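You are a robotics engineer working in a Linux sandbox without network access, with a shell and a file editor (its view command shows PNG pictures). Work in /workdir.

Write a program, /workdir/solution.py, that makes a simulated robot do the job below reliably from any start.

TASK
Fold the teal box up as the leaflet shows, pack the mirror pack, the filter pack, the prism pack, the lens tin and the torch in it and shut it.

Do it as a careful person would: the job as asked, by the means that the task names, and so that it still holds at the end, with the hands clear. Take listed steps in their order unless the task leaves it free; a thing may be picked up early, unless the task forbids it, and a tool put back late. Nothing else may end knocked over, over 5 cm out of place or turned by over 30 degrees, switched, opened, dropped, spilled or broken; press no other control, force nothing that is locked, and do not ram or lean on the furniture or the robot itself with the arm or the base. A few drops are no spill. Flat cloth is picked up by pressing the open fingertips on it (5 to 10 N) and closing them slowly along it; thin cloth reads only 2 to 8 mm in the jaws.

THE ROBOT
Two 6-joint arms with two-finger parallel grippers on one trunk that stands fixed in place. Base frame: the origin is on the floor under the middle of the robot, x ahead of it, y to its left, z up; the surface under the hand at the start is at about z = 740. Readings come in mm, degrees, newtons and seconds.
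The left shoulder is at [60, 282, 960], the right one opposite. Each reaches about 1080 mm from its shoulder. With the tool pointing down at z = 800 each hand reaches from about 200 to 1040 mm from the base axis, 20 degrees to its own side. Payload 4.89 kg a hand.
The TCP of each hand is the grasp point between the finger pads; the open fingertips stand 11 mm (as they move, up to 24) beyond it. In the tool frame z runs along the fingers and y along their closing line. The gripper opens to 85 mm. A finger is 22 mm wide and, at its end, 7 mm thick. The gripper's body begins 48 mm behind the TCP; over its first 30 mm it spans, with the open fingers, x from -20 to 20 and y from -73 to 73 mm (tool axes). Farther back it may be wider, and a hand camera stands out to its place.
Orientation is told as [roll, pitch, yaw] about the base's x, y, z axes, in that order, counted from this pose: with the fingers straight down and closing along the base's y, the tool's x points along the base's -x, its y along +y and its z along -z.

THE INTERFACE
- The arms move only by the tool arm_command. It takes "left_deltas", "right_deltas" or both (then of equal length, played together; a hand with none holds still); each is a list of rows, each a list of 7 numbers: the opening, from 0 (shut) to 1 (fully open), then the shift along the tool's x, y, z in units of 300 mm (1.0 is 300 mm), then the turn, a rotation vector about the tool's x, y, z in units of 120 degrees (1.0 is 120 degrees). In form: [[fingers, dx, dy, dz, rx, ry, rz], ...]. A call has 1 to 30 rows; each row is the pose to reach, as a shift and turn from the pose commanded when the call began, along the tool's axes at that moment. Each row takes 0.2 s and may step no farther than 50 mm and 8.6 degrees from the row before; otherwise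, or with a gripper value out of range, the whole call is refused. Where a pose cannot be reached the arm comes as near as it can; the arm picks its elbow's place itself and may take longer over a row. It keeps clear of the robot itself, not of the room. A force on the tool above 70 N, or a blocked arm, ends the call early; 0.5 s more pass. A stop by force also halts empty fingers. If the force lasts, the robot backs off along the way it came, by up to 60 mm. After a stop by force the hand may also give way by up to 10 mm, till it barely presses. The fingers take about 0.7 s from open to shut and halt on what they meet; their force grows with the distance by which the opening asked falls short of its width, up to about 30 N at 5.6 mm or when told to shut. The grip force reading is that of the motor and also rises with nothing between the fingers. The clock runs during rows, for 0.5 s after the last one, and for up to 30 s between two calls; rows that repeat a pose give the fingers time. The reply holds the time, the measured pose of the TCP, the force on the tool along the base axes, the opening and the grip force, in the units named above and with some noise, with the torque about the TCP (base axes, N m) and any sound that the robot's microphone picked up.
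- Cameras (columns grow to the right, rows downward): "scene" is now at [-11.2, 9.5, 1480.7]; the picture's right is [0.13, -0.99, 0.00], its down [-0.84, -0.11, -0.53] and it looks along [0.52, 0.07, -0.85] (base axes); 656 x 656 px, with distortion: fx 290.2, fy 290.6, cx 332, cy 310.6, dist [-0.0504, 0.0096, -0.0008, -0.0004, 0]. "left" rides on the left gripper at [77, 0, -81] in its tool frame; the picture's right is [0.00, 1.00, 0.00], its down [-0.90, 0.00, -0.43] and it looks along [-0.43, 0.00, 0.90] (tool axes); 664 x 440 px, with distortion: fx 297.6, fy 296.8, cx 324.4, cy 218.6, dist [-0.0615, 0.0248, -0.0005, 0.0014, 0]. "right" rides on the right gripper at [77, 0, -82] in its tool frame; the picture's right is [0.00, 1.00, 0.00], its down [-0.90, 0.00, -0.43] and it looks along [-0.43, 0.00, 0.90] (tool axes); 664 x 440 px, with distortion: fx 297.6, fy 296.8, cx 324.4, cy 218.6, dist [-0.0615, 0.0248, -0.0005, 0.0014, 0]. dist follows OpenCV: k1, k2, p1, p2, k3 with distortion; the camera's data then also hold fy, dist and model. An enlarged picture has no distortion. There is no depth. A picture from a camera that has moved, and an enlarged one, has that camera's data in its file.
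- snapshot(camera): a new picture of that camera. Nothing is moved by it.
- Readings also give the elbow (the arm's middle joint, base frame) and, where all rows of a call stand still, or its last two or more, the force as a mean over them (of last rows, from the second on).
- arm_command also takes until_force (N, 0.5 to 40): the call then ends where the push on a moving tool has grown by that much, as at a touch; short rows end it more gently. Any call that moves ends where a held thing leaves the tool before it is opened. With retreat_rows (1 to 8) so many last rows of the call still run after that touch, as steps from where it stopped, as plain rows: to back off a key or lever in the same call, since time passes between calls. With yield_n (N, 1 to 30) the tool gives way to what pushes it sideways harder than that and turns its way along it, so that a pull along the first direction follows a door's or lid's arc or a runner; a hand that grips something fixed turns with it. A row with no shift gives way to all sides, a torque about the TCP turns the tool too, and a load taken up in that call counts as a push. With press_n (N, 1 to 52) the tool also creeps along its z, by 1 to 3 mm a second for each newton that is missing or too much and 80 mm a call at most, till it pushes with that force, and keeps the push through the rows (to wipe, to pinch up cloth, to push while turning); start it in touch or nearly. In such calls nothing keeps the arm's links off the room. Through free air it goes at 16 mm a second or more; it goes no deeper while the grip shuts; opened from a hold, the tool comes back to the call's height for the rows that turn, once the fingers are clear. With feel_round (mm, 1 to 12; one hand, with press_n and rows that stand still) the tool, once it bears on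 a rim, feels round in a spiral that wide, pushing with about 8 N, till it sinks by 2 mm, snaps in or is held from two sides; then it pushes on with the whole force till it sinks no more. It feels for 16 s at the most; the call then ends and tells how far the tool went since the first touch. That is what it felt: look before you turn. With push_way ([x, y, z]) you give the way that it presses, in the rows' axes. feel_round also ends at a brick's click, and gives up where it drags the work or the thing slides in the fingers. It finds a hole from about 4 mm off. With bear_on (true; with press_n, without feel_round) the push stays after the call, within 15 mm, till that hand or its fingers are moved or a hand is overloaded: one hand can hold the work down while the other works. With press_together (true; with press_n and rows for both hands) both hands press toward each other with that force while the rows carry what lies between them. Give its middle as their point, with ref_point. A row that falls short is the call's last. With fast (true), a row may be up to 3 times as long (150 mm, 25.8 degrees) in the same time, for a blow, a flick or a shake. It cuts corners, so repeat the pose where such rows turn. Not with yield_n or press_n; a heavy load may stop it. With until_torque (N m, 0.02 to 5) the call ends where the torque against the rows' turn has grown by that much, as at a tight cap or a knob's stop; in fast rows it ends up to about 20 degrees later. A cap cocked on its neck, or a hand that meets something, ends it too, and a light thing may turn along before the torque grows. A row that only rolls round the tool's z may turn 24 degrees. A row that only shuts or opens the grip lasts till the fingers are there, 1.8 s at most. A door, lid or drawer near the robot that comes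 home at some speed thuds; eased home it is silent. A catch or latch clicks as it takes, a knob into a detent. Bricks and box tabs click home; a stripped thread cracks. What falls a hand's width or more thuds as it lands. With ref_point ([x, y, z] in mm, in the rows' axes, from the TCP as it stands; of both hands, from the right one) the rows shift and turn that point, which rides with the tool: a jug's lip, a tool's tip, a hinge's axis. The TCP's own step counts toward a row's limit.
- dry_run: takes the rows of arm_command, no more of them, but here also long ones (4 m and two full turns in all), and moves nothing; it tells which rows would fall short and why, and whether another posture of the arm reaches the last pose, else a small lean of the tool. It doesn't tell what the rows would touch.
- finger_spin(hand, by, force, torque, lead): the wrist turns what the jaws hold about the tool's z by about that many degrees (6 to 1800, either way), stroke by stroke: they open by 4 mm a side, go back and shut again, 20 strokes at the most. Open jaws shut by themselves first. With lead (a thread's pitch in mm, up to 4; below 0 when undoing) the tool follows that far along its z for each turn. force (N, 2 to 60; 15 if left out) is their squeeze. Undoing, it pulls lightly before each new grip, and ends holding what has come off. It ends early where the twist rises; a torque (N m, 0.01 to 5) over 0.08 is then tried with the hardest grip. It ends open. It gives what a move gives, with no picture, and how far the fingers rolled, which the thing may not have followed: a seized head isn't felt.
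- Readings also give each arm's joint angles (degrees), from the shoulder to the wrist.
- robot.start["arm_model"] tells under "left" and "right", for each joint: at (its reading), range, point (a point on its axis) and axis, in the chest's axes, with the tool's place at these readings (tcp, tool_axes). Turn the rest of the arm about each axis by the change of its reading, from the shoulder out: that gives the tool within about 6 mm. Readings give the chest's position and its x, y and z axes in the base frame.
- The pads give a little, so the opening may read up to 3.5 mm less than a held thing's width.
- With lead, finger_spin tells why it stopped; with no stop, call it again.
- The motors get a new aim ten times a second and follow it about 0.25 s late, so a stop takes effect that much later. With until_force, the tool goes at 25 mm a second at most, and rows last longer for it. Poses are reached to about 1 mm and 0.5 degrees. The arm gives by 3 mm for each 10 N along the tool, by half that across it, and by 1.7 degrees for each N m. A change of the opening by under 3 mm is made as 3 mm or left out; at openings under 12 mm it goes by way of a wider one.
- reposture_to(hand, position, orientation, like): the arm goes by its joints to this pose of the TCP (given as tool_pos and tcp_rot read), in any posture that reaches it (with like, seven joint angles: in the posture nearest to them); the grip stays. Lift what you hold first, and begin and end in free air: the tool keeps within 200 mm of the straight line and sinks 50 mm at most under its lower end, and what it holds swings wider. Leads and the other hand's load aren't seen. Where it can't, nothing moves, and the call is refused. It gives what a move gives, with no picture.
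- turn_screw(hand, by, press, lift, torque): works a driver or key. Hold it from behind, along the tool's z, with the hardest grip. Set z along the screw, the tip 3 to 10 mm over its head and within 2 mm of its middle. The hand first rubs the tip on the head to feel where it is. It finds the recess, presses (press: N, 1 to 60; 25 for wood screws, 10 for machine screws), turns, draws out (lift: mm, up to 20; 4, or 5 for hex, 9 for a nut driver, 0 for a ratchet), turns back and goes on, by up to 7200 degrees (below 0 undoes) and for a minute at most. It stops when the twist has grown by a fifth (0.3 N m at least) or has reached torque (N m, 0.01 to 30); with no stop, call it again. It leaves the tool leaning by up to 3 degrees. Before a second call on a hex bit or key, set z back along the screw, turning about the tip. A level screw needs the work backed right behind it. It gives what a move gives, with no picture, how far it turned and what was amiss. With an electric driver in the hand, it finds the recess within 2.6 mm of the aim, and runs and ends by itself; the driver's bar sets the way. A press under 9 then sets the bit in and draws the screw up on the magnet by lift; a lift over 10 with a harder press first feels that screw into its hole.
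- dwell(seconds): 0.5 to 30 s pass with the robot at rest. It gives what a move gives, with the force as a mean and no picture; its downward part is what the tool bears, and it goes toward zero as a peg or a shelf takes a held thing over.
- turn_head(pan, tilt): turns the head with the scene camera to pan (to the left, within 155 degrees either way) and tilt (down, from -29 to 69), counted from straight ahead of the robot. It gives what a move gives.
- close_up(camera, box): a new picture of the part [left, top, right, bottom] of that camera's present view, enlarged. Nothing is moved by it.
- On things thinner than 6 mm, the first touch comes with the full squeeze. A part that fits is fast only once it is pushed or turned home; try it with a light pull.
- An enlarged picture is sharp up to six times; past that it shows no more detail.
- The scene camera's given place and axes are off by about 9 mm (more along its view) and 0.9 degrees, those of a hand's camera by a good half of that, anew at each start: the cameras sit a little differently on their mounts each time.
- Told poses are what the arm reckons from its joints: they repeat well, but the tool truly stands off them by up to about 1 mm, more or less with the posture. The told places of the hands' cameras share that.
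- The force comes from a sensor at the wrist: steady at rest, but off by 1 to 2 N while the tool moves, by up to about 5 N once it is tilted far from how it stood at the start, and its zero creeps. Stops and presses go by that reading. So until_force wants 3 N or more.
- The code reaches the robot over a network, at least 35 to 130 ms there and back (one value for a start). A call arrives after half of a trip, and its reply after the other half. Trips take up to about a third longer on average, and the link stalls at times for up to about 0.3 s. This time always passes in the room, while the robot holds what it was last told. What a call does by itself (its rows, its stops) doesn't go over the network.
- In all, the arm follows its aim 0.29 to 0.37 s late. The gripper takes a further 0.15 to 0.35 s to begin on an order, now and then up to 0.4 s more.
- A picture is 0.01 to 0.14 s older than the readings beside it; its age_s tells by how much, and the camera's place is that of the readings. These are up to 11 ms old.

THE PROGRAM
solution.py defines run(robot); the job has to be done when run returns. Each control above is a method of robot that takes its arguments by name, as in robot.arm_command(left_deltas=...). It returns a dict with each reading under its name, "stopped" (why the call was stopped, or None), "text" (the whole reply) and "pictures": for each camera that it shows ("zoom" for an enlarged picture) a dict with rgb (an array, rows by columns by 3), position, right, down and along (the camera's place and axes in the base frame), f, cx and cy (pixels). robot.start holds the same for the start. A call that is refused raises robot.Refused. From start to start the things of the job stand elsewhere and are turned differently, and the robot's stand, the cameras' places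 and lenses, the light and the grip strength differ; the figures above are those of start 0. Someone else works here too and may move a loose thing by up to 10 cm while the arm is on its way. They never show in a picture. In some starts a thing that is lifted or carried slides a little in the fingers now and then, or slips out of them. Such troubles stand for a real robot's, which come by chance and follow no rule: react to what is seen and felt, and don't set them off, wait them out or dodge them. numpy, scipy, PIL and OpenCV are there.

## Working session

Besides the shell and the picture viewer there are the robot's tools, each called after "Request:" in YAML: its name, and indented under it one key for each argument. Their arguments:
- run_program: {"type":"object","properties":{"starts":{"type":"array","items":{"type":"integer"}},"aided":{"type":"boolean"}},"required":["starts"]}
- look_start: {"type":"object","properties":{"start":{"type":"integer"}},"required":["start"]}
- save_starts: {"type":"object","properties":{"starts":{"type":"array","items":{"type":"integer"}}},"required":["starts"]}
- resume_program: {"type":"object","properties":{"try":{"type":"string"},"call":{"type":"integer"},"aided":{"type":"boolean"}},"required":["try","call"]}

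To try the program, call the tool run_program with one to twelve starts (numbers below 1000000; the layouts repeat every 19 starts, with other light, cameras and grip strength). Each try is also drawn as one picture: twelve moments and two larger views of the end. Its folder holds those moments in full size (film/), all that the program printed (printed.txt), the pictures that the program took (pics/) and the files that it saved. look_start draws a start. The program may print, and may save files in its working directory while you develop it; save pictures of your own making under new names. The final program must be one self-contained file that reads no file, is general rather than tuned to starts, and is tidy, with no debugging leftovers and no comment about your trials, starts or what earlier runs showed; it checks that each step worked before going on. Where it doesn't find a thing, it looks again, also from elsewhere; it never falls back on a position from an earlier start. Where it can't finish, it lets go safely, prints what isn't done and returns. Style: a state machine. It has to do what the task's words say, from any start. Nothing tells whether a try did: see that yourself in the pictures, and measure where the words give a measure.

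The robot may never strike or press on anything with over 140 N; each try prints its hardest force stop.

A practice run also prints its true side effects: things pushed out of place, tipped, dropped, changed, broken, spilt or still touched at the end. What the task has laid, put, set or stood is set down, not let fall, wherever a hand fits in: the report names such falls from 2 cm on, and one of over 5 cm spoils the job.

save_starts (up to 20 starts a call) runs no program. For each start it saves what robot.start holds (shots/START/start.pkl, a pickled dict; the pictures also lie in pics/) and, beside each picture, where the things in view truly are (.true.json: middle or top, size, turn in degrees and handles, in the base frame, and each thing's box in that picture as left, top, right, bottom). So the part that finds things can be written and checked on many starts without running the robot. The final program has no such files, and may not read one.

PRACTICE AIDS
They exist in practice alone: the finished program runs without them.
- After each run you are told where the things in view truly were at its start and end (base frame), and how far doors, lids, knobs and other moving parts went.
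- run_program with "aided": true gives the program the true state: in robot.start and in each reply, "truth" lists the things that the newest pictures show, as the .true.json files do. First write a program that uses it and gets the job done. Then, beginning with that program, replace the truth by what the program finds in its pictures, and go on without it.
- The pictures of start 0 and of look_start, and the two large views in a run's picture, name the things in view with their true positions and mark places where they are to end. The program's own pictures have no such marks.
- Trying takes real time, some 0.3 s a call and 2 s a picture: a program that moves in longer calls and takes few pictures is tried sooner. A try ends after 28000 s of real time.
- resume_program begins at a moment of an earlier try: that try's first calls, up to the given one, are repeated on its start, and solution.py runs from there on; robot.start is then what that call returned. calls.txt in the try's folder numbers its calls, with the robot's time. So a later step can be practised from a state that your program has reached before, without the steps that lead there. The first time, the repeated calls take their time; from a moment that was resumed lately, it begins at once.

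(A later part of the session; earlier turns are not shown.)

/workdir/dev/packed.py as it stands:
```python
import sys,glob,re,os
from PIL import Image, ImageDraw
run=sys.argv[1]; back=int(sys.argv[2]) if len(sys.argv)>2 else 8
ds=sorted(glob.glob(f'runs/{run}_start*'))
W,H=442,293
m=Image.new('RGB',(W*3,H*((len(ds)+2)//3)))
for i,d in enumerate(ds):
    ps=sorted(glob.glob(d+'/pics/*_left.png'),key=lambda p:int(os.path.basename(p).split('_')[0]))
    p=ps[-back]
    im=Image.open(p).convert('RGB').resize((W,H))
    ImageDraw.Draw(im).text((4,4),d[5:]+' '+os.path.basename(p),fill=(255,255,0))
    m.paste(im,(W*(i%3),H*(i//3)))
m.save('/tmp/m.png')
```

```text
truly, at the end (base frame, mm): teal box middle [436.0, 292.0, 741.0], turned -88.0 degrees; teal box inside top [438.0, 292.0, 743.0], turned -88.0 degrees; cream goods tray middle [395.0, -148.0, 746.0], turned -82.0 degrees; teal box left lid wing middle [436.0, 375.0, 770.0], turned to 87.7 degrees (shut 90.0, open 0.0); teal box left side middle [433.0, 379.0, 766.0], turned to 89.4 degrees (shut 90.0, open 0.0); orange t-shirt middle [645.0, 705.0, 746.0], its own corners (two of the hem, then the upper outer ends) [[811.0, 829.0, 742.0], [478.0, 829.0, 742.0], [576.0, 726.0, 745.0], [713.0, 722.0, 745.0]], the middle of its top edge [645.0, 805.0, 746.0], 49% lying open; teal box lid middle [442.0, 292.0, 789.0], turned to 91.3 degrees (shut 90.0, open 0.0); teal box right side middle [438.0, 205.0, 766.0], turned to 89.6 degrees (shut 90.0, open 0.0); teal box right lid wing middle [441.0, 209.0, 770.0], turned to 87.7 degrees (shut 90.0, open 0.0); teal box wall top middle [347.0, 289.0, 789.0], turned to 91.8 degrees (shut 90.0, open 0.0); teal box back wall middle [528.0, 295.0, 766.0], turned to 88.9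 degrees (shut 90.0, open 0.0); teal box lid flap middle [355.0, 290.0, 769.0], turned to 88.6 degrees (shut 90.0, open 0.0); teal box inner wall middle [351.0, 290.0, 766.0], turned to 87.4 degrees (shut 90.0, open 0.0); teal box front wall middle [344.0, 289.0, 766.0], turned to 89.4 degrees (shut 90.0, open 0.0); blue cloth middle [611.0, -358.0, 766.0], its own corners [[733.0, -355.0, 745.0], [625.0, -395.0, 745.0], [490.0, -385.0, 764.0], [623.0, -365.0, 792.0]], 20% lying open; grey tray middle [635.0, -385.0, 752.0], turned -180.0 degrees
truly, parts that move: teal box right lid wing turns from 90 (shut) to 0 (open) degrees: 0 at the start, 0 to 128 on the way, 87.7 at the end; teal box right back ear turns from 90 (shut) to 0 (open) degrees: 0 at the start, -27.9 to 144.4 on the way, 89.5 at the end; teal box lid turns from 90 (shut) to 0 (open) degrees: 0 at the start, -0.1 to 91.3 on the way, 91.3 at the end; teal box back wall turns from 90 (shut) to 0 (open) degrees: -0 at the start, -0.2 to 90.2 on the way, 88.9 at the end; teal box right side turns from 90 (shut) to 0 (open) degrees: 0 at the start, 0 to 146.6 on the way, 89.6 at the end; teal box lid flap turns from 90 (shut) to 0 (open) degrees: 0 at the start, 0 to 124.3 on the way, 88.6 at the end; teal box right front ear turns from 90 (shut) to 0 (open) degrees: -0 at the start, -27.9 to 135.1 on the way, 89.6 at the end; teal box left back ear turns from 90 (shut) to 0 (open) degrees: 0 at the start, -26.7 to 145.1 on the way, 89.5 at the end
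The box is packed and shut.

start 230: the program ran to its end; ended at 1243 s after 578 calls; force stops 0; side effects: none; picture: runs/071_start230/film.png
truly, at the start (base frame, mm): teal box middle [456.0, 183.0, 741.0], turned -108.0 degrees; mirror pack middle [342.0, -104.0, 753.0], turned 82.0 degrees; teal box inside top [457.0, 182.0, 743.0], turned -108.0 degrees; filter pack middle [354.0, -14.0, 752.0], turned 82.0 degrees; prism pack middle [426.0, -115.0, 755.0], turned 82.0 degrees; lens tin middle [439.0, -26.0, 753.0], turned 82.0 degrees; torch middle [517.0, -82.0, 753.0], turned 82.0 degrees; teal box left back ear middle [599.0, 252.0, 741.0], turned to 0.0 degrees (shut 90.0, open 0.0); teal box left lid wing middle [705.0, 207.0, 741.0], turned to 0.0 degrees (shut 90.0, open 0.0); teal box lid middle [671.0, 112.0, 741.0], turned to 0.0 degrees (shut 90.0, open 0.0); teal box back wall middle [566.0, 147.0, 741.0], turned to -0.0 degrees (shut 90.0, open 0.0); teal box left side middle [490.0, 288.0, 741.0], turned to 0.0 degrees (shut 90.0, open 0.0); teal box lid flap middle [771.0, 79.0, 741.0], turned to 0.0 degrees (shut 90.0, open 0.0); teal box right lid wing middle [642.0, 16.0, 741.0], turned to 0.0 degrees (shut 90.0, open 0.0); teal box right back ear middle [531.0, 42.0, 741.0], turned to 0.0 degrees (shut 90.0, open 0.0); blue cloth middle [661.0, -309.0, 766.0], its own corners [[783.0, -305.0, 745.0], [675.0, -345.0, 745.0], [540.0, -335.0, 764.0], [673.0, -315.0, 792.0]], 20% lying open
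truly, at the end (base frame, mm): teal box middle [442.0, 297.0, 741.0], turned -90.0 degrees; teal box inside top [444.0, 297.0, 743.0], turned -90.0 degrees; cream goods tray middle [432.0, -71.0, 746.0], turned 82.0 degrees; teal box left lid wing middle [446.0, 379.0, 771.0], turned to 87.8 degrees (shut 90.0, open 0.0); teal box left side middle [443.0, 383.0, 766.0], turned to 89.7 degrees (shut 90.0, open 0.0); teal box lid middle [448.0, 297.0, 790.0], turned to 91.3 degrees (shut 90.0, open 0.0); teal box right side middle [442.0, 210.0, 766.0], turned to 89.6 degrees (shut 90.0, open 0.0); teal box right lid wing middle [444.0, 214.0, 771.0], turned to 87.7 degrees (shut 90.0, open 0.0); teal box wall top middle [354.0, 297.0, 790.0], turned to 90.6 degrees (shut 90.0, open 0.0); teal box lid flap middle [362.0, 297.0, 770.0], turned to 88.6 degrees (shut 90.0, open 0.0); teal box back wall middle [534.0, 296.0, 766.0], turned to 88.7 degrees (shut 90.0, open 0.0); teal box inner wall middle [358.0, 297.0, 766.0], turned to 88.6 degrees (shut 90.0, open 0.0); teal box front wall middle [350.0, 297.0, 766.0], turned to 89.4 degrees (shut 90.0, open 0.0); orange t-shirt middle [695.0, 755.0, 746.0], its own corners (two of the hem, then the upper outer ends) [[861.0, 879.0, 742.0], [529.0, 879.0, 742.0], [626.0, 776.0, 745.0], [764.0, 771.0, 745.0]], the middle of its top edge [695.0, 855.0, 746.0], 49% lying open; blue cloth middle [661.0, -309.0, 766.0], its own corners [[783.0, -305.0, 745.0], [675.0, -345.0, 745.0], [540.0, -335.0, 764.0], [673.0, -315.0, 792.0]], 20% lying open; grey tray middle [685.0, -335.0, 752.0], turned 180.0 degrees
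truly, parts that move: teal box left back ear turns from 90 (shut) to 0 (open) degrees: 0 at the start, -27.9 to 143.8 on the way, 89.5 at the end; teal box left lid wing turns from 90 (shut) to 0 (open) degrees: 0 at the start, 0 to 128 on the way, 87.8 at the end; teal box lid turns from 90 (shut) to 0 (open) degrees: 0 at the start, -0.2 to 91.3 on the way, 91.3 at the end; teal box back wall turns from 90 (shut) to 0 (open) degrees: -0 at the start, -0.1 to 89.8 on the way, 88.7 at the end; teal box left side turns from 90 (shut) to 0 (open) degrees: 0 at the start, 0 to 146.6 on the way, 89.7 at the end; teal box lid flap turns from 90 (shut) to 0 (open) degrees: 0 at the start, 0 to 124.2 on the way, 88.6 at the end; teal box right lid wing turns from 90 (shut) to 0 (open) degrees: 0 at the start, 0 to 127.1 on the way, 87.7 at the end; teal box right back ear turns from 90 (shut) to 0 (open) degrees: 0 at the start, -26.2 to 146.2 on the way, 89.5 at the end
pack_good: the prism pack is not in the fingers
The box is packed and shut.

start 231: the program ran to its end; ended at 1202 s after 525 calls; force stops 0; side effects: none; picture: runs/071_start231/film.png
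truly, at the start (base frame, mm): teal box middle [400.0, 193.0, 741.0], turned -69.0 degrees; mirror pack middle [355.0, -195.0, 753.0], turned 122.0 degrees; teal box inside top [402.0, 194.0, 743.0], turned -69.0 degrees; filter pack middle [307.0, -119.0, 752.0], turned 122.0 degrees; prism pack middle [427.0, -150.0, 755.0], turned 122.0 degrees; lens tin middle [379.0, -74.0, 753.0], turned 122.0 degrees; torch middle [475.0, -67.0, 753.0], turned 122.0 degrees; blue cloth middle [611.0, -359.0, 766.0], its own corners [[733.0, -355.0, 745.0], [625.0, -395.0, 745.0], [490.0, -385.0, 764.0], [623.0, -365.0, 792.0]], 20% lying open; grey tray middle [635.0, -385.0, 752.0], turned 180.0 degrees; teal box lid middle [611.0, 276.0, 741.0], turned to 0.0 degrees (shut 90.0, open 0.0); teal box left lid wing middle [577.0, 371.0, 741.0], turned to 0.0 degrees (shut 90.0, open 0.0); teal box lid flap middle [709.0, 314.0, 741.0], turned to 0.0 degrees (shut 90.0, open 0.0); teal box back wall middle [508.0, 235.0, 741.0], turned to -0.0 degrees (shut 90.0, open 0.0); teal box right lid wing middle [650.0, 183.0, 741.0], turned to 0.0 degrees (shut 90.0, open 0.0); teal box left back ear middle [467.0, 338.0, 741.0], turned to 0.0 degrees (shut 90.0, open 0.0); kit box leaflet middle [889.0, -149.0, 873.0], turned -91.0 degrees
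truly, at the end (base frame, mm): teal box middle [443.0, 291.0, 741.0], turned -88.0 degrees; teal box inside top [445.0, 291.0, 743.0], turned -88.0 degrees; cream goods tray middle [403.0, -112.0, 746.0], turned 122.0 degrees; teal box left lid wing middle [443.0, 374.0, 771.0], turned to 87.8 degrees (shut 90.0, open 0.0); teal box left side middle [440.0, 377.0, 766.0], turned to 89.6 degrees (shut 90.0, open 0.0); orange t-shirt middle [645.0, 705.0, 746.0], its own corners (two of the hem, then the upper outer ends) [[811.0, 829.0, 742.0], [479.0, 829.0, 742.0], [576.0, 726.0, 745.0], [714.0, 721.0, 745.0]], the middle of its top edge [645.0, 805.0, 746.0], 49% lying open; teal box lid middle [449.0, 291.0, 789.0], turned to 91.1 degrees (shut 90.0, open 0.0); teal box right side middle [445.0, 204.0, 766.0], turned to 89.3 degrees (shut 90.0, open 0.0); teal box right lid wing middle [448.0, 208.0, 771.0], turned to 87.7 degrees (shut 90.0, open 0.0); teal box wall top middle [354.0, 288.0, 789.0], turned to 91.3 degrees (shut 90.0, open 0.0); teal box back wall middle [535.0, 294.0, 766.0], turned to 88.9 degrees (shut 90.0, open 0.0); teal box lid flap middle [362.0, 288.0, 770.0], turned to 88.8 degrees (shut 90.0, open 0.0); teal box inner wall middle [358.0, 288.0, 766.0], turned to 87.9 degrees (shut 90.0, open 0.0); teal box front wall middle [351.0, 288.0, 766.0], turned to 89.4 degrees (shut 90.0, open 0.0); blue cloth middle [611.0, -359.0, 766.0], its own corners [[733.0, -355.0, 745.0], [625.0, -395.0, 745.0], [490.0, -385.0, 764.0], [623.0, -365.0, 792.0]], 20% lying open; grey tray middle [635.0, -385.0, 752.0], turned 180.0 degrees
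truly, parts that move: teal box lid turns from 90 (shut) to 0 (open) degrees: 0 at the start, -0.2 to 91.1 on the way, 91.1 at the end; teal box left lid wing turns from 90 (shut) to 0 (open) degrees: 0 at the start, 0 to 128.1 on the way, 87.8 at the end; teal box lid flap turns from 90 (shut) to 0 (open) degrees: 0 at the start, 0 to 123.9 on the way, 88.8 at the end; teal box back wall turns from 90 (shut) to 0 (open) degrees: -0 at the start, -0.4 to 89.8 on the way, 88.9 at the end; teal box right lid wing turns from 90 (shut) to 0 (open) degrees: 0 at the start, 0 to 126.5 on the way, 87.7 at the end; teal box left back ear turns from 90 (shut) to 0 (open) degrees: 0 at the start, -35.1 to 142.8 on the way, 89.5 at the end; teal box right front ear turns from 90 (shut) to 0 (open) degrees: -0 at the start, -25.6 to 136.4 on the way, 89.6 at the end; teal box right side turns from 90 (shut) to 0 (open) degrees: 0 at the start, 0 to 145.3 on the way, 89.3 at the end
The box is packed and shut.

start 232: the program ran to its end; ended at 1169 s after 529 calls; force stops 0; side effects: none; picture: runs/071_start232/film.png
truly, at the start (base frame, mm): teal box middle [391.0, 214.0, 741.0], turned -69.0 degrees; mirror pack middle [332.0, -195.0, 753.0], turned 121.0 degrees; teal box inside top [392.0, 215.0, 743.0], turned -69.0 degrees; filter pack middle [285.0, -119.0, 752.0], turned 121.0 degrees; prism pack middle [404.0, -151.0, 755.0], turned 121.0 degrees; lens tin middle [358.0, -74.0, 753.0], turned 121.0 degrees; torch middle [454.0, -69.0, 753.0], turned 121.0 degrees; teal box right back ear middle [538.0, 153.0, 741.0], turned to 0.0 degrees (shut 90.0, open 0.0); teal box back wall middle [498.0, 256.0, 741.0], turned to -0.0 degrees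 (shut 90.0, open 0.0); teal box right lid wing middle [641.0, 204.0, 741.0], turned to 0.0 degrees (shut 90.0, open 0.0); teal box right side middle [431.0, 111.0, 741.0], turned to 0.0 degrees (shut 90.0, open 0.0); blue cloth middle [611.0, -358.0, 766.0], its own corners [[733.0, -355.0, 745.0], [625.0, -395.0, 745.0], [490.0, -385.0, 764.0], [623.0, -365.0, 792.0]], 20% lying open; teal box lid middle [601.0, 297.0, 741.0], turned to 0.0 degrees (shut 90.0, open 0.0); grey tray middle [635.0, -385.0, 752.0], turned -180.0 degrees; teal box left back ear middle [458.0, 359.0, 741.0], turned to 0.0 degrees (shut 90.0, open 0.0); teal box right front ear middle [322.0, 68.0, 741.0], turned to -0.0 degrees (shut 90.0, open 0.0)
truly, at the end (base frame, mm): teal box middle [434.0, 292.0, 741.0], turned -90.0 degrees; teal box inside top [436.0, 292.0, 743.0], turned -90.0 degrees; cream goods tray middle [381.0, -113.0, 746.0], turned 121.0 degrees; teal box left lid wing middle [437.0, 375.0, 770.0], turned to 87.7 degrees (shut 90.0, open 0.0); teal box left side middle [434.0, 379.0, 766.0], turned to 89.5 degrees (shut 90.0, open 0.0); orange t-shirt middle [645.0, 705.0, 746.0], its own corners (two of the hem, then the upper outer ends) [[811.0, 829.0, 742.0], [478.0, 829.0, 742.0], [576.0, 726.0, 745.0], [713.0, 722.0, 745.0]], the middle of its top edge [645.0, 805.0, 746.0], 49% lying open; teal box lid middle [440.0, 292.0, 789.0], turned to 91.1 degrees (shut 90.0, open 0.0); teal box right side middle [433.0, 205.0, 766.0], turned to 89.5 degrees (shut 90.0, open 0.0); teal box right lid wing middle [436.0, 209.0, 770.0], turned to 87.7 degrees (shut 90.0, open 0.0); teal box wall top middle [345.0, 292.0, 789.0], turned to 92.2 degrees (shut 90.0, open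 0.0); teal box back wall middle [526.0, 292.0, 766.0], turned to 89.1 degrees (shut 90.0, open 0.0); teal box lid flap middle [353.0, 292.0, 769.0], turned to 88.8 degrees (shut 90.0, open 0.0); teal box inner wall middle [349.0, 292.0, 766.0], turned to 87.0 degrees (shut 90.0, open 0.0); teal box front wall middle [342.0, 292.0, 766.0], turned to 89.4 degrees (shut 90.0, open 0.0); blue cloth middle [611.0, -358.0, 766.0], its own corners [[733.0, -355.0, 745.0], [625.0, -395.0, 745.0], [490.0, -385.0, 764.0], [623.0, -365.0, 792.0]], 20% lying open; grey tray middle [635.0, -385.0, 752.0], turned -180.0 degrees
truly, parts that move: teal box right back ear turns from 90 (shut) to 0 (open) degrees: 0 at the start, -27.9 to 146.5 on the way, 89.5 at the end; teal box back wall turns from 90 (shut) to 0 (open) degrees: -0 at the start, -0 to 90.5 on the way, 89.1 at the end; teal box right lid wing turns from 90 (shut) to 0 (open) degrees: 0 at the start, 0 to 126.8 on the way, 87.7 at the end; teal box right side turns from 90 (shut) to 0 (open) degrees: 0 at the start, 0 to 146.4 on the way, 89.5 at the end; teal box lid turns from 90 (shut) to 0 (open) degrees: 0 at the start, -0.2 to 91.1 on the way, 91.1 at the end; teal box left back ear turns from 90 (shut) to 0 (open) degrees: 0 at the start, -27.9 to 143.6 on the way, 89.5 at the end; teal box right front ear turns from 90 (shut) to 0 (open) degrees: -0 at the start, -27.9 to 137.8 on the way, 89.6 at the end; teal box left side turns from 90 (shut) to 0 (open) degrees: 0 at the start, 0 to 146.7 on the way, 89.5 at the end
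The box is packed and shut.

start 233: the program ran to its end; ended at 1176 s after 537 calls; force stops 0; side effects: none; picture: runs/071_start233/film.png
truly, at the start (base frame, mm): teal box middle [512.0, 309.0, 741.0], turned -51.0 degrees; mirror pack middle [486.0, 62.0, 753.0], turned -20.0 degrees; teal box inside top [513.0, 310.0, 743.0], turned -51.0 degrees; filter pack middle [571.0, 32.0, 752.0], turned -20.0 degrees; prism pack middle [458.0, -18.0, 755.0], turned -20.0 degrees; lens tin middle [543.0, -49.0, 753.0], turned -20.0 degrees; torch middle [472.0, -113.0, 753.0], turned -20.0 degrees; teal box left side middle [442.0, 394.0, 741.0], turned to 0.0 degrees (shut 90.0, open 0.0); teal box left back ear middle [531.0, 467.0, 741.0], turned to 0.0 degrees (shut 90.0, open 0.0); teal box back wall middle [601.0, 382.0, 741.0], turned to -0.0 degrees (shut 90.0, open 0.0); cream goods tray middle [500.0, -33.0, 746.0], turned -20.0 degrees; teal box left front ear middle [351.0, 320.0, 741.0], turned to -0.0 degrees (shut 90.0, open 0.0); teal box front wall middle [422.0, 235.0, 741.0], turned to -0.0 degrees (shut 90.0, open 0.0); teal box right side middle [582.0, 223.0, 741.0], turned to 0.0 degrees (shut 90.0, open 0.0); teal box wall top middle [401.0, 218.0, 741.0], turned to -0.0 degrees (shut 90.0, open 0.0); teal box left lid wing middle [626.0, 532.0, 741.0], turned to 0.0 degrees (shut 90.0, open 0.0)
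truly, at the end (base frame, mm): teal box middle [434.0, 295.0, 741.0], turned -88.0 degrees; teal box inside top [435.0, 295.0, 743.0], turned -88.0 degrees; cream goods tray middle [500.0, -33.0, 746.0], turned -20.0 degrees; teal box left lid wing middle [433.0, 378.0, 771.0], turned to 87.7 degrees (shut 90.0, open 0.0); teal box left side middle [430.0, 381.0, 766.0], turned to 89.6 degrees (shut 90.0, open 0.0); teal box lid middle [439.0, 295.0, 789.0], turned to 90.9 degrees (shut 90.0, open 0.0); teal box right side middle [437.0, 208.0, 766.0], turned to 89.7 degrees (shut 90.0, open 0.0); teal box right lid wing middle [440.0, 212.0, 771.0], turned to 87.8 degrees (shut 90.0, open 0.0); teal box back wall middle [526.0, 299.0, 766.0], turned to 89.2 degrees (shut 90.0, open 0.0); teal box wall top middle [345.0, 291.0, 789.0], turned to 92.6 degrees (shut 90.0, open 0.0); teal box lid flap middle [353.0, 291.0, 770.0], turned to 89.0 degrees (shut 90.0, open 0.0); teal box inner wall middle [349.0, 291.0, 766.0], turned to 86.5 degrees (shut 90.0, open 0.0); teal box front wall middle [342.0, 291.0, 766.0], turned to 89.4 degrees (shut 90.0, open 0.0); orange t-shirt middle [745.0, 755.0, 746.0], its own corners (two of the hem, then the upper outer ends) [[911.0, 879.0, 742.0], [579.0, 879.0, 742.0], [676.0, 776.0, 745.0], [814.0, 771.0, 745.0]], the middle of its top edge [745.0, 855.0, 746.0], 49% lying open; blue cloth middle [711.0, -309.0, 766.0], its own corners [[833.0, -305.0, 745.0], [725.0, -345.0, 745.0], [590.0, -335.0, 764.0], [723.0, -315.0, 792.0]], 20% lying open
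truly, parts that move: teal box left side turns from 90 (shut) to 0 (open) degrees: 0 at the start, 0 to 146.5 on the way, 89.6 at the end; teal box left back ear turns from 90 (shut) to 0 (open) degrees: 0 at the start, -27.9 to 145.2 on the way, 89.5 at the end; teal box back wall turns from 90 (shut) to 0 (open) degrees: -0 at the start, -0.2 to 90.2 on the way, 89.2 at the end; teal box left front ear turns from 90 (shut) to 0 (open) degrees: -0 at the start, -27.9 to 136.5 on the way, 89.6 at the end; teal box front wall turns from 90 (shut) to 0 (open) degrees: -0 at the start, -0 to 90.8 on the way, 89.4 at the end; teal box right side turns from 90 (shut) to 0 (open) degrees: 0 at the start, 0 to 146.8 on the way, 89.7 at the end; teal box wall top turns from 90 (shut) to 0 (open) degrees: -0 at the start, -0 to 98 on the way, 92.6 at the end; teal box left lid wing turns from 90 (shut) to 0 (open) degrees: 0 at the start, 0 to 127.3 on the way, 87.7 at the end
The box is packed and shut.

start 234: the program ran to its end; ended at 1212 s after 525 calls; force stops 0; side effects: none; picture: runs/071_start234/film.png
truly, at the start (base frame, mm): teal box middle [495.0, 92.0, 741.0], turned -50.0 degrees; mirror pack middle [482.0, -207.0, 753.0], turned -92.0 degrees; teal box inside top [496.0, 93.0, 743.0], turned -50.0 degrees; filter pack middle [479.0, -297.0, 752.0], turned -92.0 degrees; prism pack middle [397.0, -203.0, 755.0], turned -92.0 degrees; lens tin middle [394.0, -293.0, 753.0], turned -92.0 degrees; torch middle [310.0, -245.0, 753.0], turned -92.0 degrees; teal box right back ear middle [654.0, 82.0, 741.0], turned to 0.0 degrees (shut 90.0, open 0.0); blue cloth middle [611.0, -459.0, 766.0], its own corners [[733.0, -455.0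, 745.0], [625.0, -495.0, 745.0], [490.0, -485.0, 764.0], [623.0, -465.0, 792.0]], 20% lying open; teal box back wall middle [583.0, 167.0, 741.0], turned to -0.0 degrees (shut 90.0, open 0.0); teal box right lid wing middle [735.0, 163.0, 741.0], turned to 0.0 degrees (shut 90.0, open 0.0); teal box right side middle [566.0, 7.0, 741.0], turned to 0.0 degrees (shut 90.0, open 0.0); grey tray middle [635.0, -485.0, 752.0], turned 180.0 degrees; teal box lid middle [668.0, 238.0, 741.0], turned to 0.0 degrees (shut 90.0, open 0.0); teal box left back ear middle [511.0, 251.0, 741.0], turned to 0.0 degrees (shut 90.0, open 0.0); teal box right front ear middle [476.0, -68.0, 741.0], turned to -0.0 degrees (shut 90.0, open 0.0)
truly, at the end (base frame, mm): teal box middle [442.0, 296.0, 741.0], turned -90.0 degrees; teal box inside top [443.0, 296.0, 743.0], turned -90.0 degrees; teal box left lid wing middle [443.0, 378.0, 770.0], turned to 87.8 degrees (shut 90.0, open 0.0); teal box left side middle [441.0, 382.0, 766.0], turned to 89.6 degrees (shut 90.0, open 0.0); cream goods tray middle [395.0, -248.0, 746.0], turned -92.0 degrees; orange t-shirt middle [645.0, 605.0, 746.0], its own corners (two of the hem, then the upper outer ends) [[811.0, 729.0, 742.0], [479.0, 729.0, 742.0], [576.0, 626.0, 745.0], [714.0, 621.0, 745.0]], the middle of its top edge [645.0, 705.0, 746.0], 49% lying open; teal box lid middle [447.0, 296.0, 789.0], turned to 90.7 degrees (shut 90.0, open 0.0); teal box right side middle [442.0, 209.0, 766.0], turned to 89.6 degrees (shut 90.0, open 0.0); teal box right lid wing middle [444.0, 213.0, 770.0], turned to 87.7 degrees (shut 90.0, open 0.0); teal box wall top middle [353.0, 295.0, 789.0], turned to 90.7 degrees (shut 90.0, open 0.0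); teal box back wall middle [533.0, 296.0, 766.0], turned to 89.7 degrees (shut 90.0, open 0.0); teal box lid flap middle [361.0, 295.0, 769.0], turned to 89.5 degrees (shut 90.0, open 0.0); teal box inner wall middle [357.0, 295.0, 766.0], turned to 88.4 degrees (shut 90.0, open 0.0); teal box front wall middle [350.0, 295.0, 766.0], turned to 89.4 degrees (shut 90.0, open 0.0)
truly, parts that move: teal box right back ear turns from 90 (shut) to 0 (open) degrees: 0 at the start, -27.9 to 145.7 on the way, 89.6 at the end; teal box back wall turns from 90 (shut) to 0 (open) degrees: -0 at the start, -0.3 to 90.5 on the way, 89.7 at the end; teal box right lid wing turns from 90 (shut) to 0 (open) degrees: 0 at the start, 0 to 127 on the way, 87.7 at the end; teal box right side turns from 90 (shut) to 0 (open) degrees: 0 at the start, 0 to 146.7 on the way, 89.6 at the end; teal box lid turns from 90 (shut) to 0 (open) degrees: 0 at the start, -0.2 to 90.7 on the way, 90.7 at the end; teal box left back ear turns from 90 (shut) to 0 (open) degrees: 0 at the start, -31.2 to 147.1 on the way, 89.6 at the end; teal box right front ear turns from 90 (shut) to 0 (open) degrees: -0 at the start, -27.9 to 136.4 on the way, 89.6 at the end; teal box inner wall turns from 90 (shut) to 0 (open) degrees: 0 at the start, 0 to 109 on the way, 88.4 at the end
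The box is packed and shut.

start 235: the program ran to its end; ended at 1233 s after 566 calls; force stops 0; side effects: none; picture: runs/071_start235/film.png
truly, at the start (base frame, mm): teal box middle [420.0, 222.0, 741.0], turned -47.0 degrees; mirror pack middle [482.0, -100.0, 753.0], turned -93.0 degrees; teal box inside top [421.0, 224.0, 743.0], turned -47.0 degrees; filter pack middle [478.0, -190.0, 752.0], turned -93.0 degrees; prism pack middle [397.0, -96.0, 755.0], turned -93.0 degrees; lens tin middle [393.0, -186.0, 753.0], turned -93.0 degrees; torch middle [310.0, -137.0, 753.0], turned -93.0 degrees; blue cloth middle [611.0, -358.0, 766.0], its own corners [[733.0, -355.0, 745.0], [625.0, -395.0, 745.0], [490.0, -385.0, 764.0], [623.0, -365.0, 792.0]], 20% lying open; teal box right side middle [495.0, 141.0, 741.0], turned to 0.0 degrees (shut 90.0, open 0.0); grey tray middle [635.0, -385.0, 752.0], turned -180.0 degrees; teal box right back ear middle [580.0, 220.0, 741.0], turned to 0.0 degrees (shut 90.0, open 0.0); teal box back wall middle [505.0, 301.0, 741.0], turned to -0.0 degrees (shut 90.0, open 0.0); teal box right front ear middle [409.0, 62.0, 741.0], turned to -0.0 degrees (shut 90.0, open 0.0); teal box right lid wing middle [657.0, 305.0, 741.0], turned to 0.0 degrees (shut 90.0, open 0.0); teal box front wall middle [335.0, 144.0, 741.0], turned to -0.0 degrees (shut 90.0, open 0.0); kit box leaflet middle [885.0, -165.0, 873.0], turned -90.0 degrees
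truly, at the end (base frame, mm): teal box middle [436.0, 295.0, 741.0], turned -90.0 degrees; teal box inside top [438.0, 295.0, 743.0], turned -90.0 degrees; cream goods tray middle [395.0, -141.0, 746.0], turned -93.0 degrees; teal box left lid wing middle [440.0, 378.0, 771.0], turned to 87.7 degrees (shut 90.0, open 0.0); teal box left side middle [437.0, 382.0, 766.0], turned to 89.6 degrees (shut 90.0, open 0.0); orange t-shirt middle [645.0, 705.0, 746.0], its own corners (two of the hem, then the upper outer ends) [[811.0, 829.0, 742.0], [478.0, 829.0, 742.0], [576.0, 726.0, 745.0], [713.0, 722.0, 745.0]], the middle of its top edge [645.0, 805.0, 746.0], 49% lying open; teal box lid middle [443.0, 295.0, 790.0], turned to 91.7 degrees (shut 90.0, open 0.0); teal box right side middle [436.0, 209.0, 766.0], turned to 89.5 degrees (shut 90.0, open 0.0); teal box right lid wing middle [439.0, 213.0, 771.0], turned to 87.7 degrees (shut 90.0, open 0.0); teal box wall top middle [348.0, 296.0, 790.0], turned to 88.5 degrees (shut 90.0, open 0.0); teal box back wall middle [529.0, 295.0, 766.0], turned to 88.3 degrees (shut 90.0, open 0.0); teal box lid flap middle [356.0, 296.0, 770.0], turned to 88.1 degrees (shut 90.0, open 0.0); teal box inner wall middle [352.0, 296.0, 766.0], turned to 90.6 degrees (shut 90.0, open 0.0); teal box front wall middle [344.0, 296.0, 766.0], turned to 89.4 degrees (shut 90.0, open 0.0); blue cloth middle [611.0, -358.0, 766.0], its own corners [[733.0, -355.0, 745.0], [625.0, -395.0, 745.0], [490.0, -385.0, 764.0], [623.0, -365.0, 792.0]], 20% lying open; grey tray middle [635.0, -385.0, 752.0], turned -180.0 degrees
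truly, parts that move: teal box right side turns from 90 (shut) to 0 (open) degrees: 0 at the start, 0 to 146.3 on the way, 89.5 at the end; teal box right back ear turns from 90 (shut) to 0 (open) degrees: 0 at the start, -27.9 to 146 on the way, 89.5 at the end; teal box back wall turns from 90 (shut) to 0 (open) degrees: -0 at the start, -0.2 to 89.2 on the way, 88.3 at the end; teal box right front ear turns from 90 (shut) to 0 (open) degrees: -0 at the start, -27.9 to 135.2 on the way, 89.6 at the end; teal box right lid wing turns from 90 (shut) to 0 (open) degrees: 0 at the start, 0 to 126.6 on the way, 87.7 at the end; teal box front wall turns from 90 (shut) to 0 (open) degrees: -0 at the start, -0 to 91.3 on the way, 89.4 at the end; teal box inner wall turns from 90 (shut) to 0 (open) degrees: 0 at the start, 0 to 108.7 on the way, 90.6 at the end; teal box wall top turns from 90 (shut) to 0 (open) degrees: -0 at the start, -0 to 97.3 on the way, 88.5 at the end
pack_good: the prism pack is not in the fingers
The box is packed and shut.
```

```bash
cd /workdir && python3 dev/packed.py 071 7 && cp /tmp/m.png /tmp/packed.png && python3 dev/packed.py 071 1 && cp /tmp/m.png /tmp/shut.png
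```

```text
(no output)
```

View /tmp/packed.png

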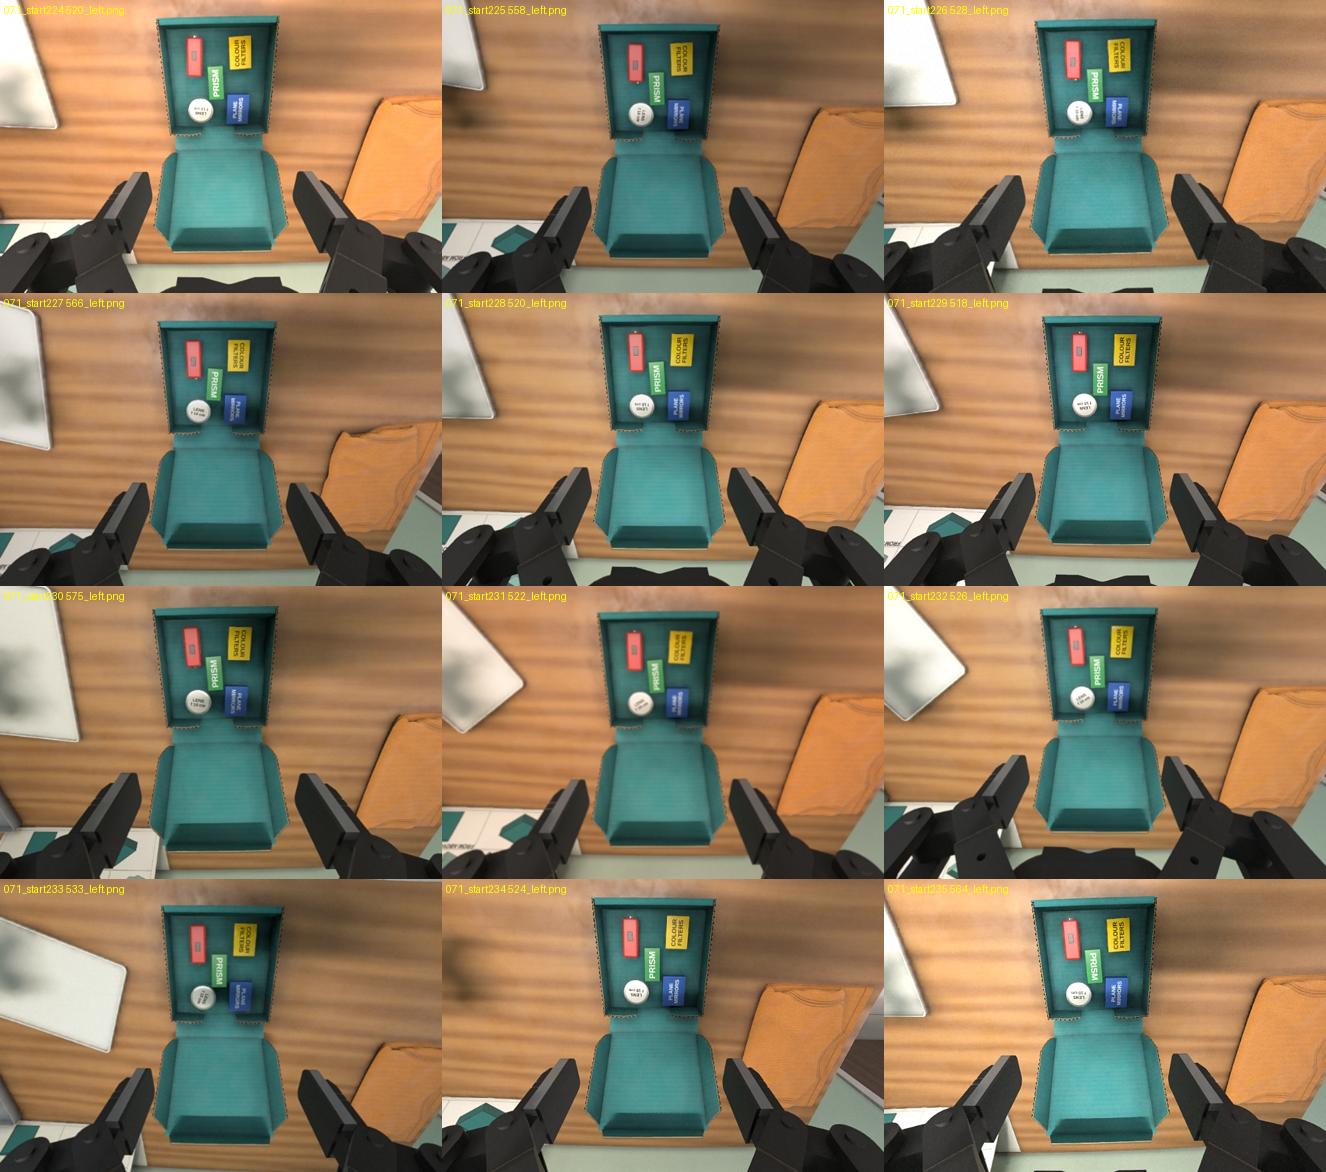

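View /tmp/shut.png

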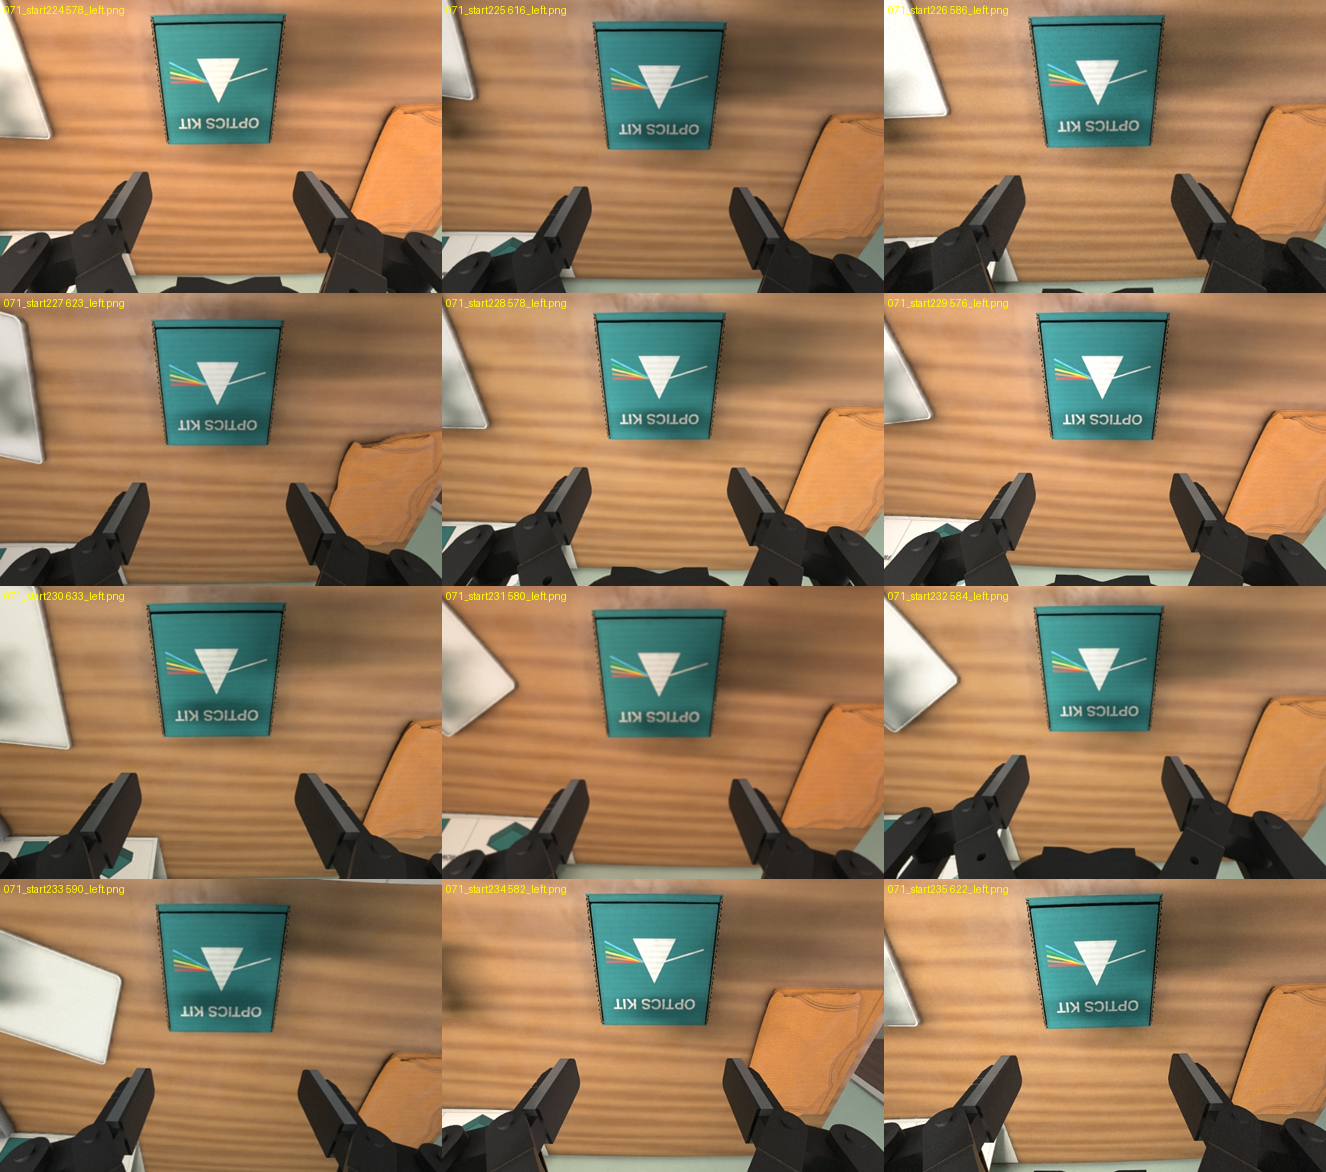

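View /workdir/runs/071_start227/film.png

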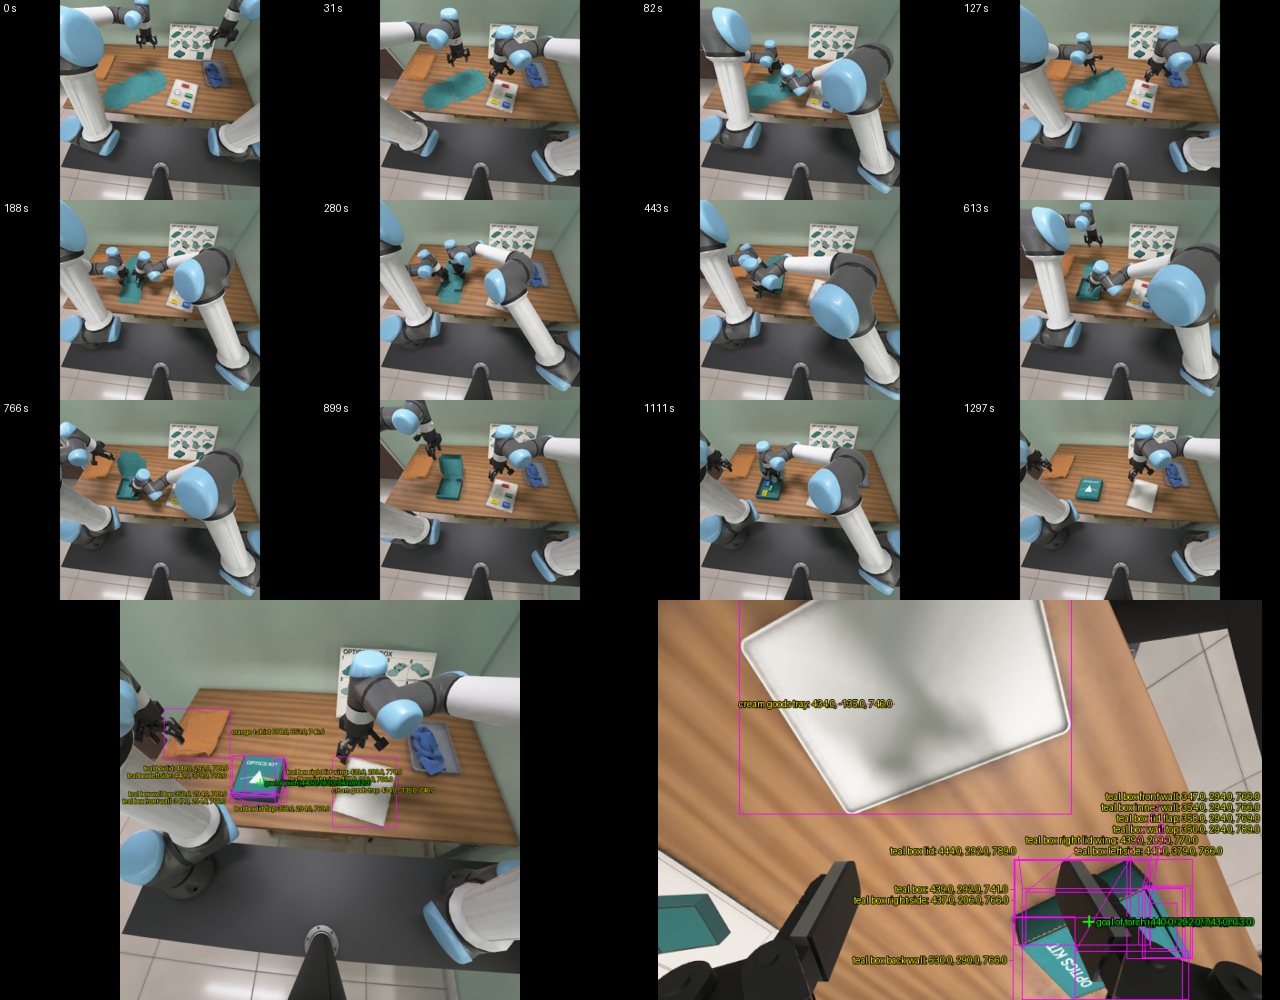

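```bash
cd /workdir && ls runs/071_start227/pics/*.png | sort -t/ -k4 -n | head -40 | xargs -n1 basename | tr '\n' ' '; cat dev/packseq.py
```

```text
000_left.png 000_right.png 000_scene.png 001_scene.png 008_left.png 012_left.png 018_left.png 024_right.png 027_right.png 029_right.png 041_left.png 068_left.png 070_left.png 072_left.png 085_left.png 087_left.png 094_left.png 117_left.png 120_left.png 125_right.png 152_left.png 154_left.png 160_left.png 189_left.png 191_left.png 197_right.png 217_left.png 219_left.png 221_left.png 231_left.png 233_left.png 238_right.png 275_left.png 278_left.png 280_left.png 289_left.png 291_left.png 297_left.png 316_left.png 318_left.png import sys,glob,re,os
from PIL import Image, ImageDraw
d=sys.argv[1]; lo,hi=int(sys.argv[2]),int(sys.argv[3])
ps=sorted(glob.glob(d+'/pics/*_right.png'),key=lambda p:int(os.path.basename(p).split('_')[0]))
ps=[p for p in ps if lo<=int(os.path.basename(p).split('_')[0])<=hi]
W,H=332,220
m=Image.new('RGB',(W*4,H*((len(ps)+3)//4)))
for i,p in enumerate(ps):
    im=Image.open(p).convert('RGB').resize((W,H))
    ImageDraw.Draw(im).text((4,4),os.path.basename(p),fill=(255,0,255))
    m.paste(im,(W*(i%4),H*(i//4)))
m.save(sys.argv[4]); print(len(ps))
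```

```bash
cd /workdir && python3 - <<'EOF'
from PIL import Image, ImageDraw
import glob,os
ps=sorted(glob.glob('runs/071_start227/pics/*_left.png'),key=lambda p:int(os.path.basename(p).split('_')[0]))[1:25]
W,H=332,220
m=Image.new('RGB',(W*4,H*6))
for i,p in enumerate(ps):
    im=Image.open(p).convert('RGB').resize((W,H)); ImageDraw.Draw(im).text((4,4),os.path.basename(p),fill=(255,0,255)); m.paste(im,(W*(i%4),H*(i//4)))
m.save('/tmp/m.png')
EOF
```

```text
(no output)
```

View /tmp/m.png

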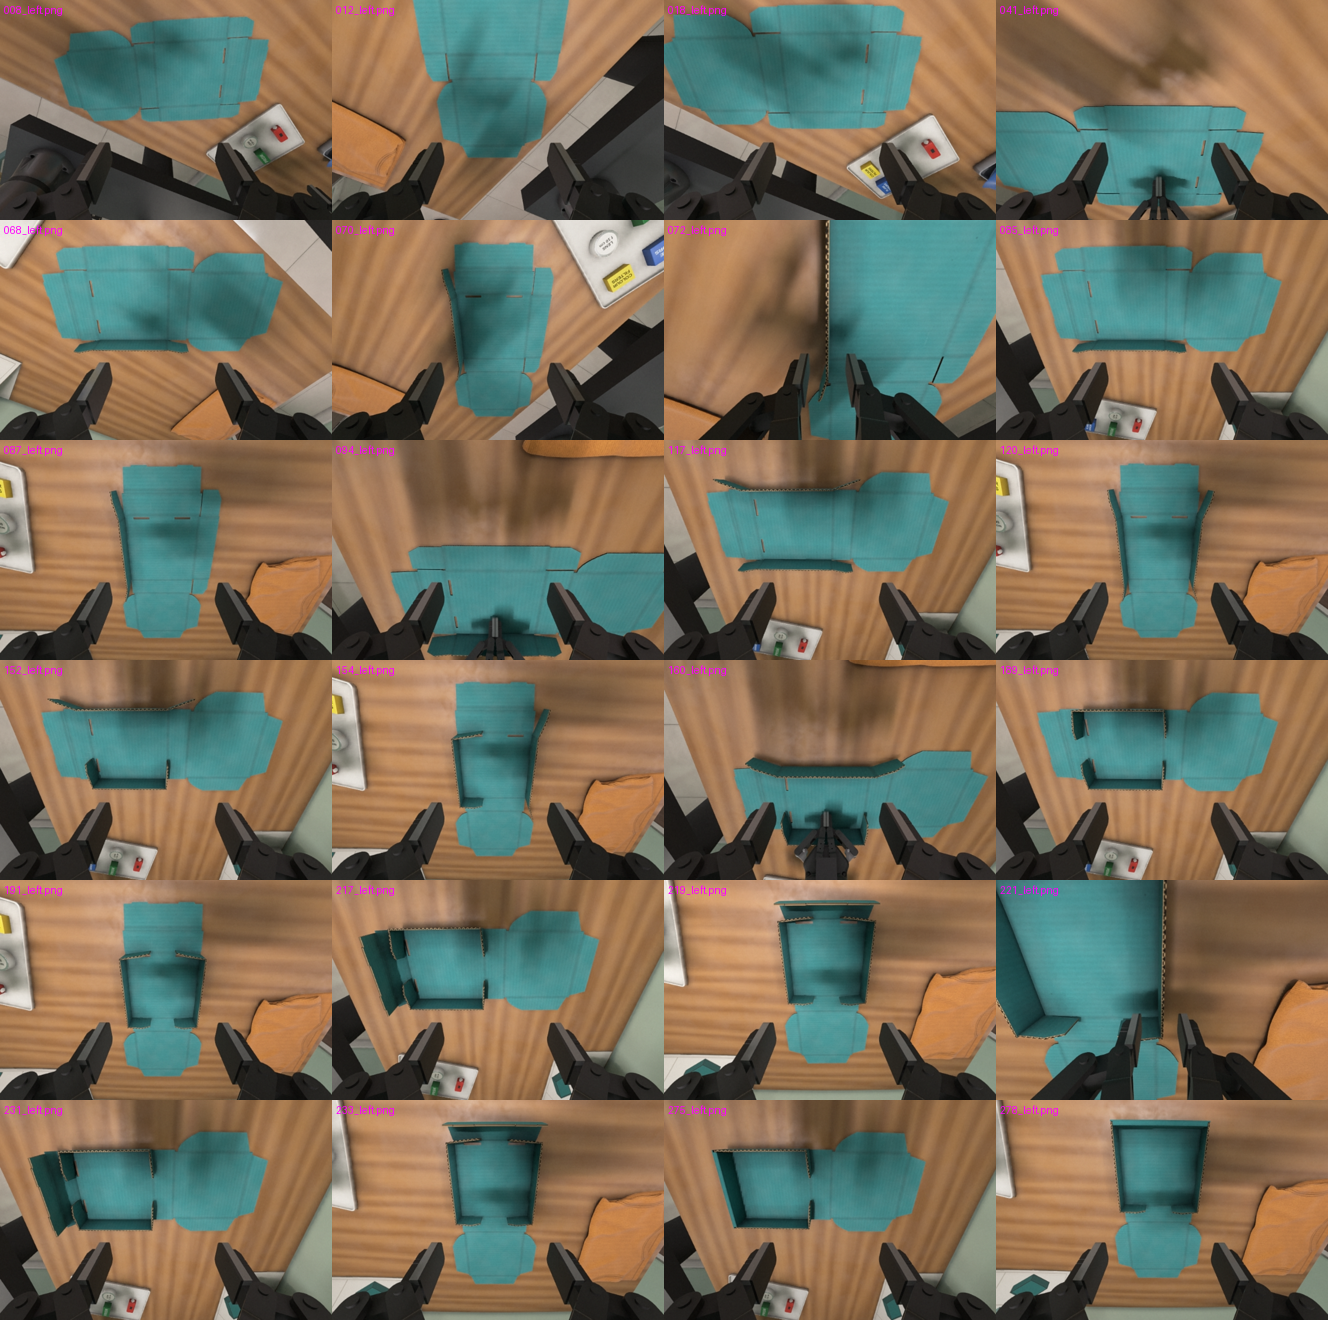

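```bash
cd /workdir && cmp solution.py dev/solution_v2_final.py
```

```text
(no output)
```

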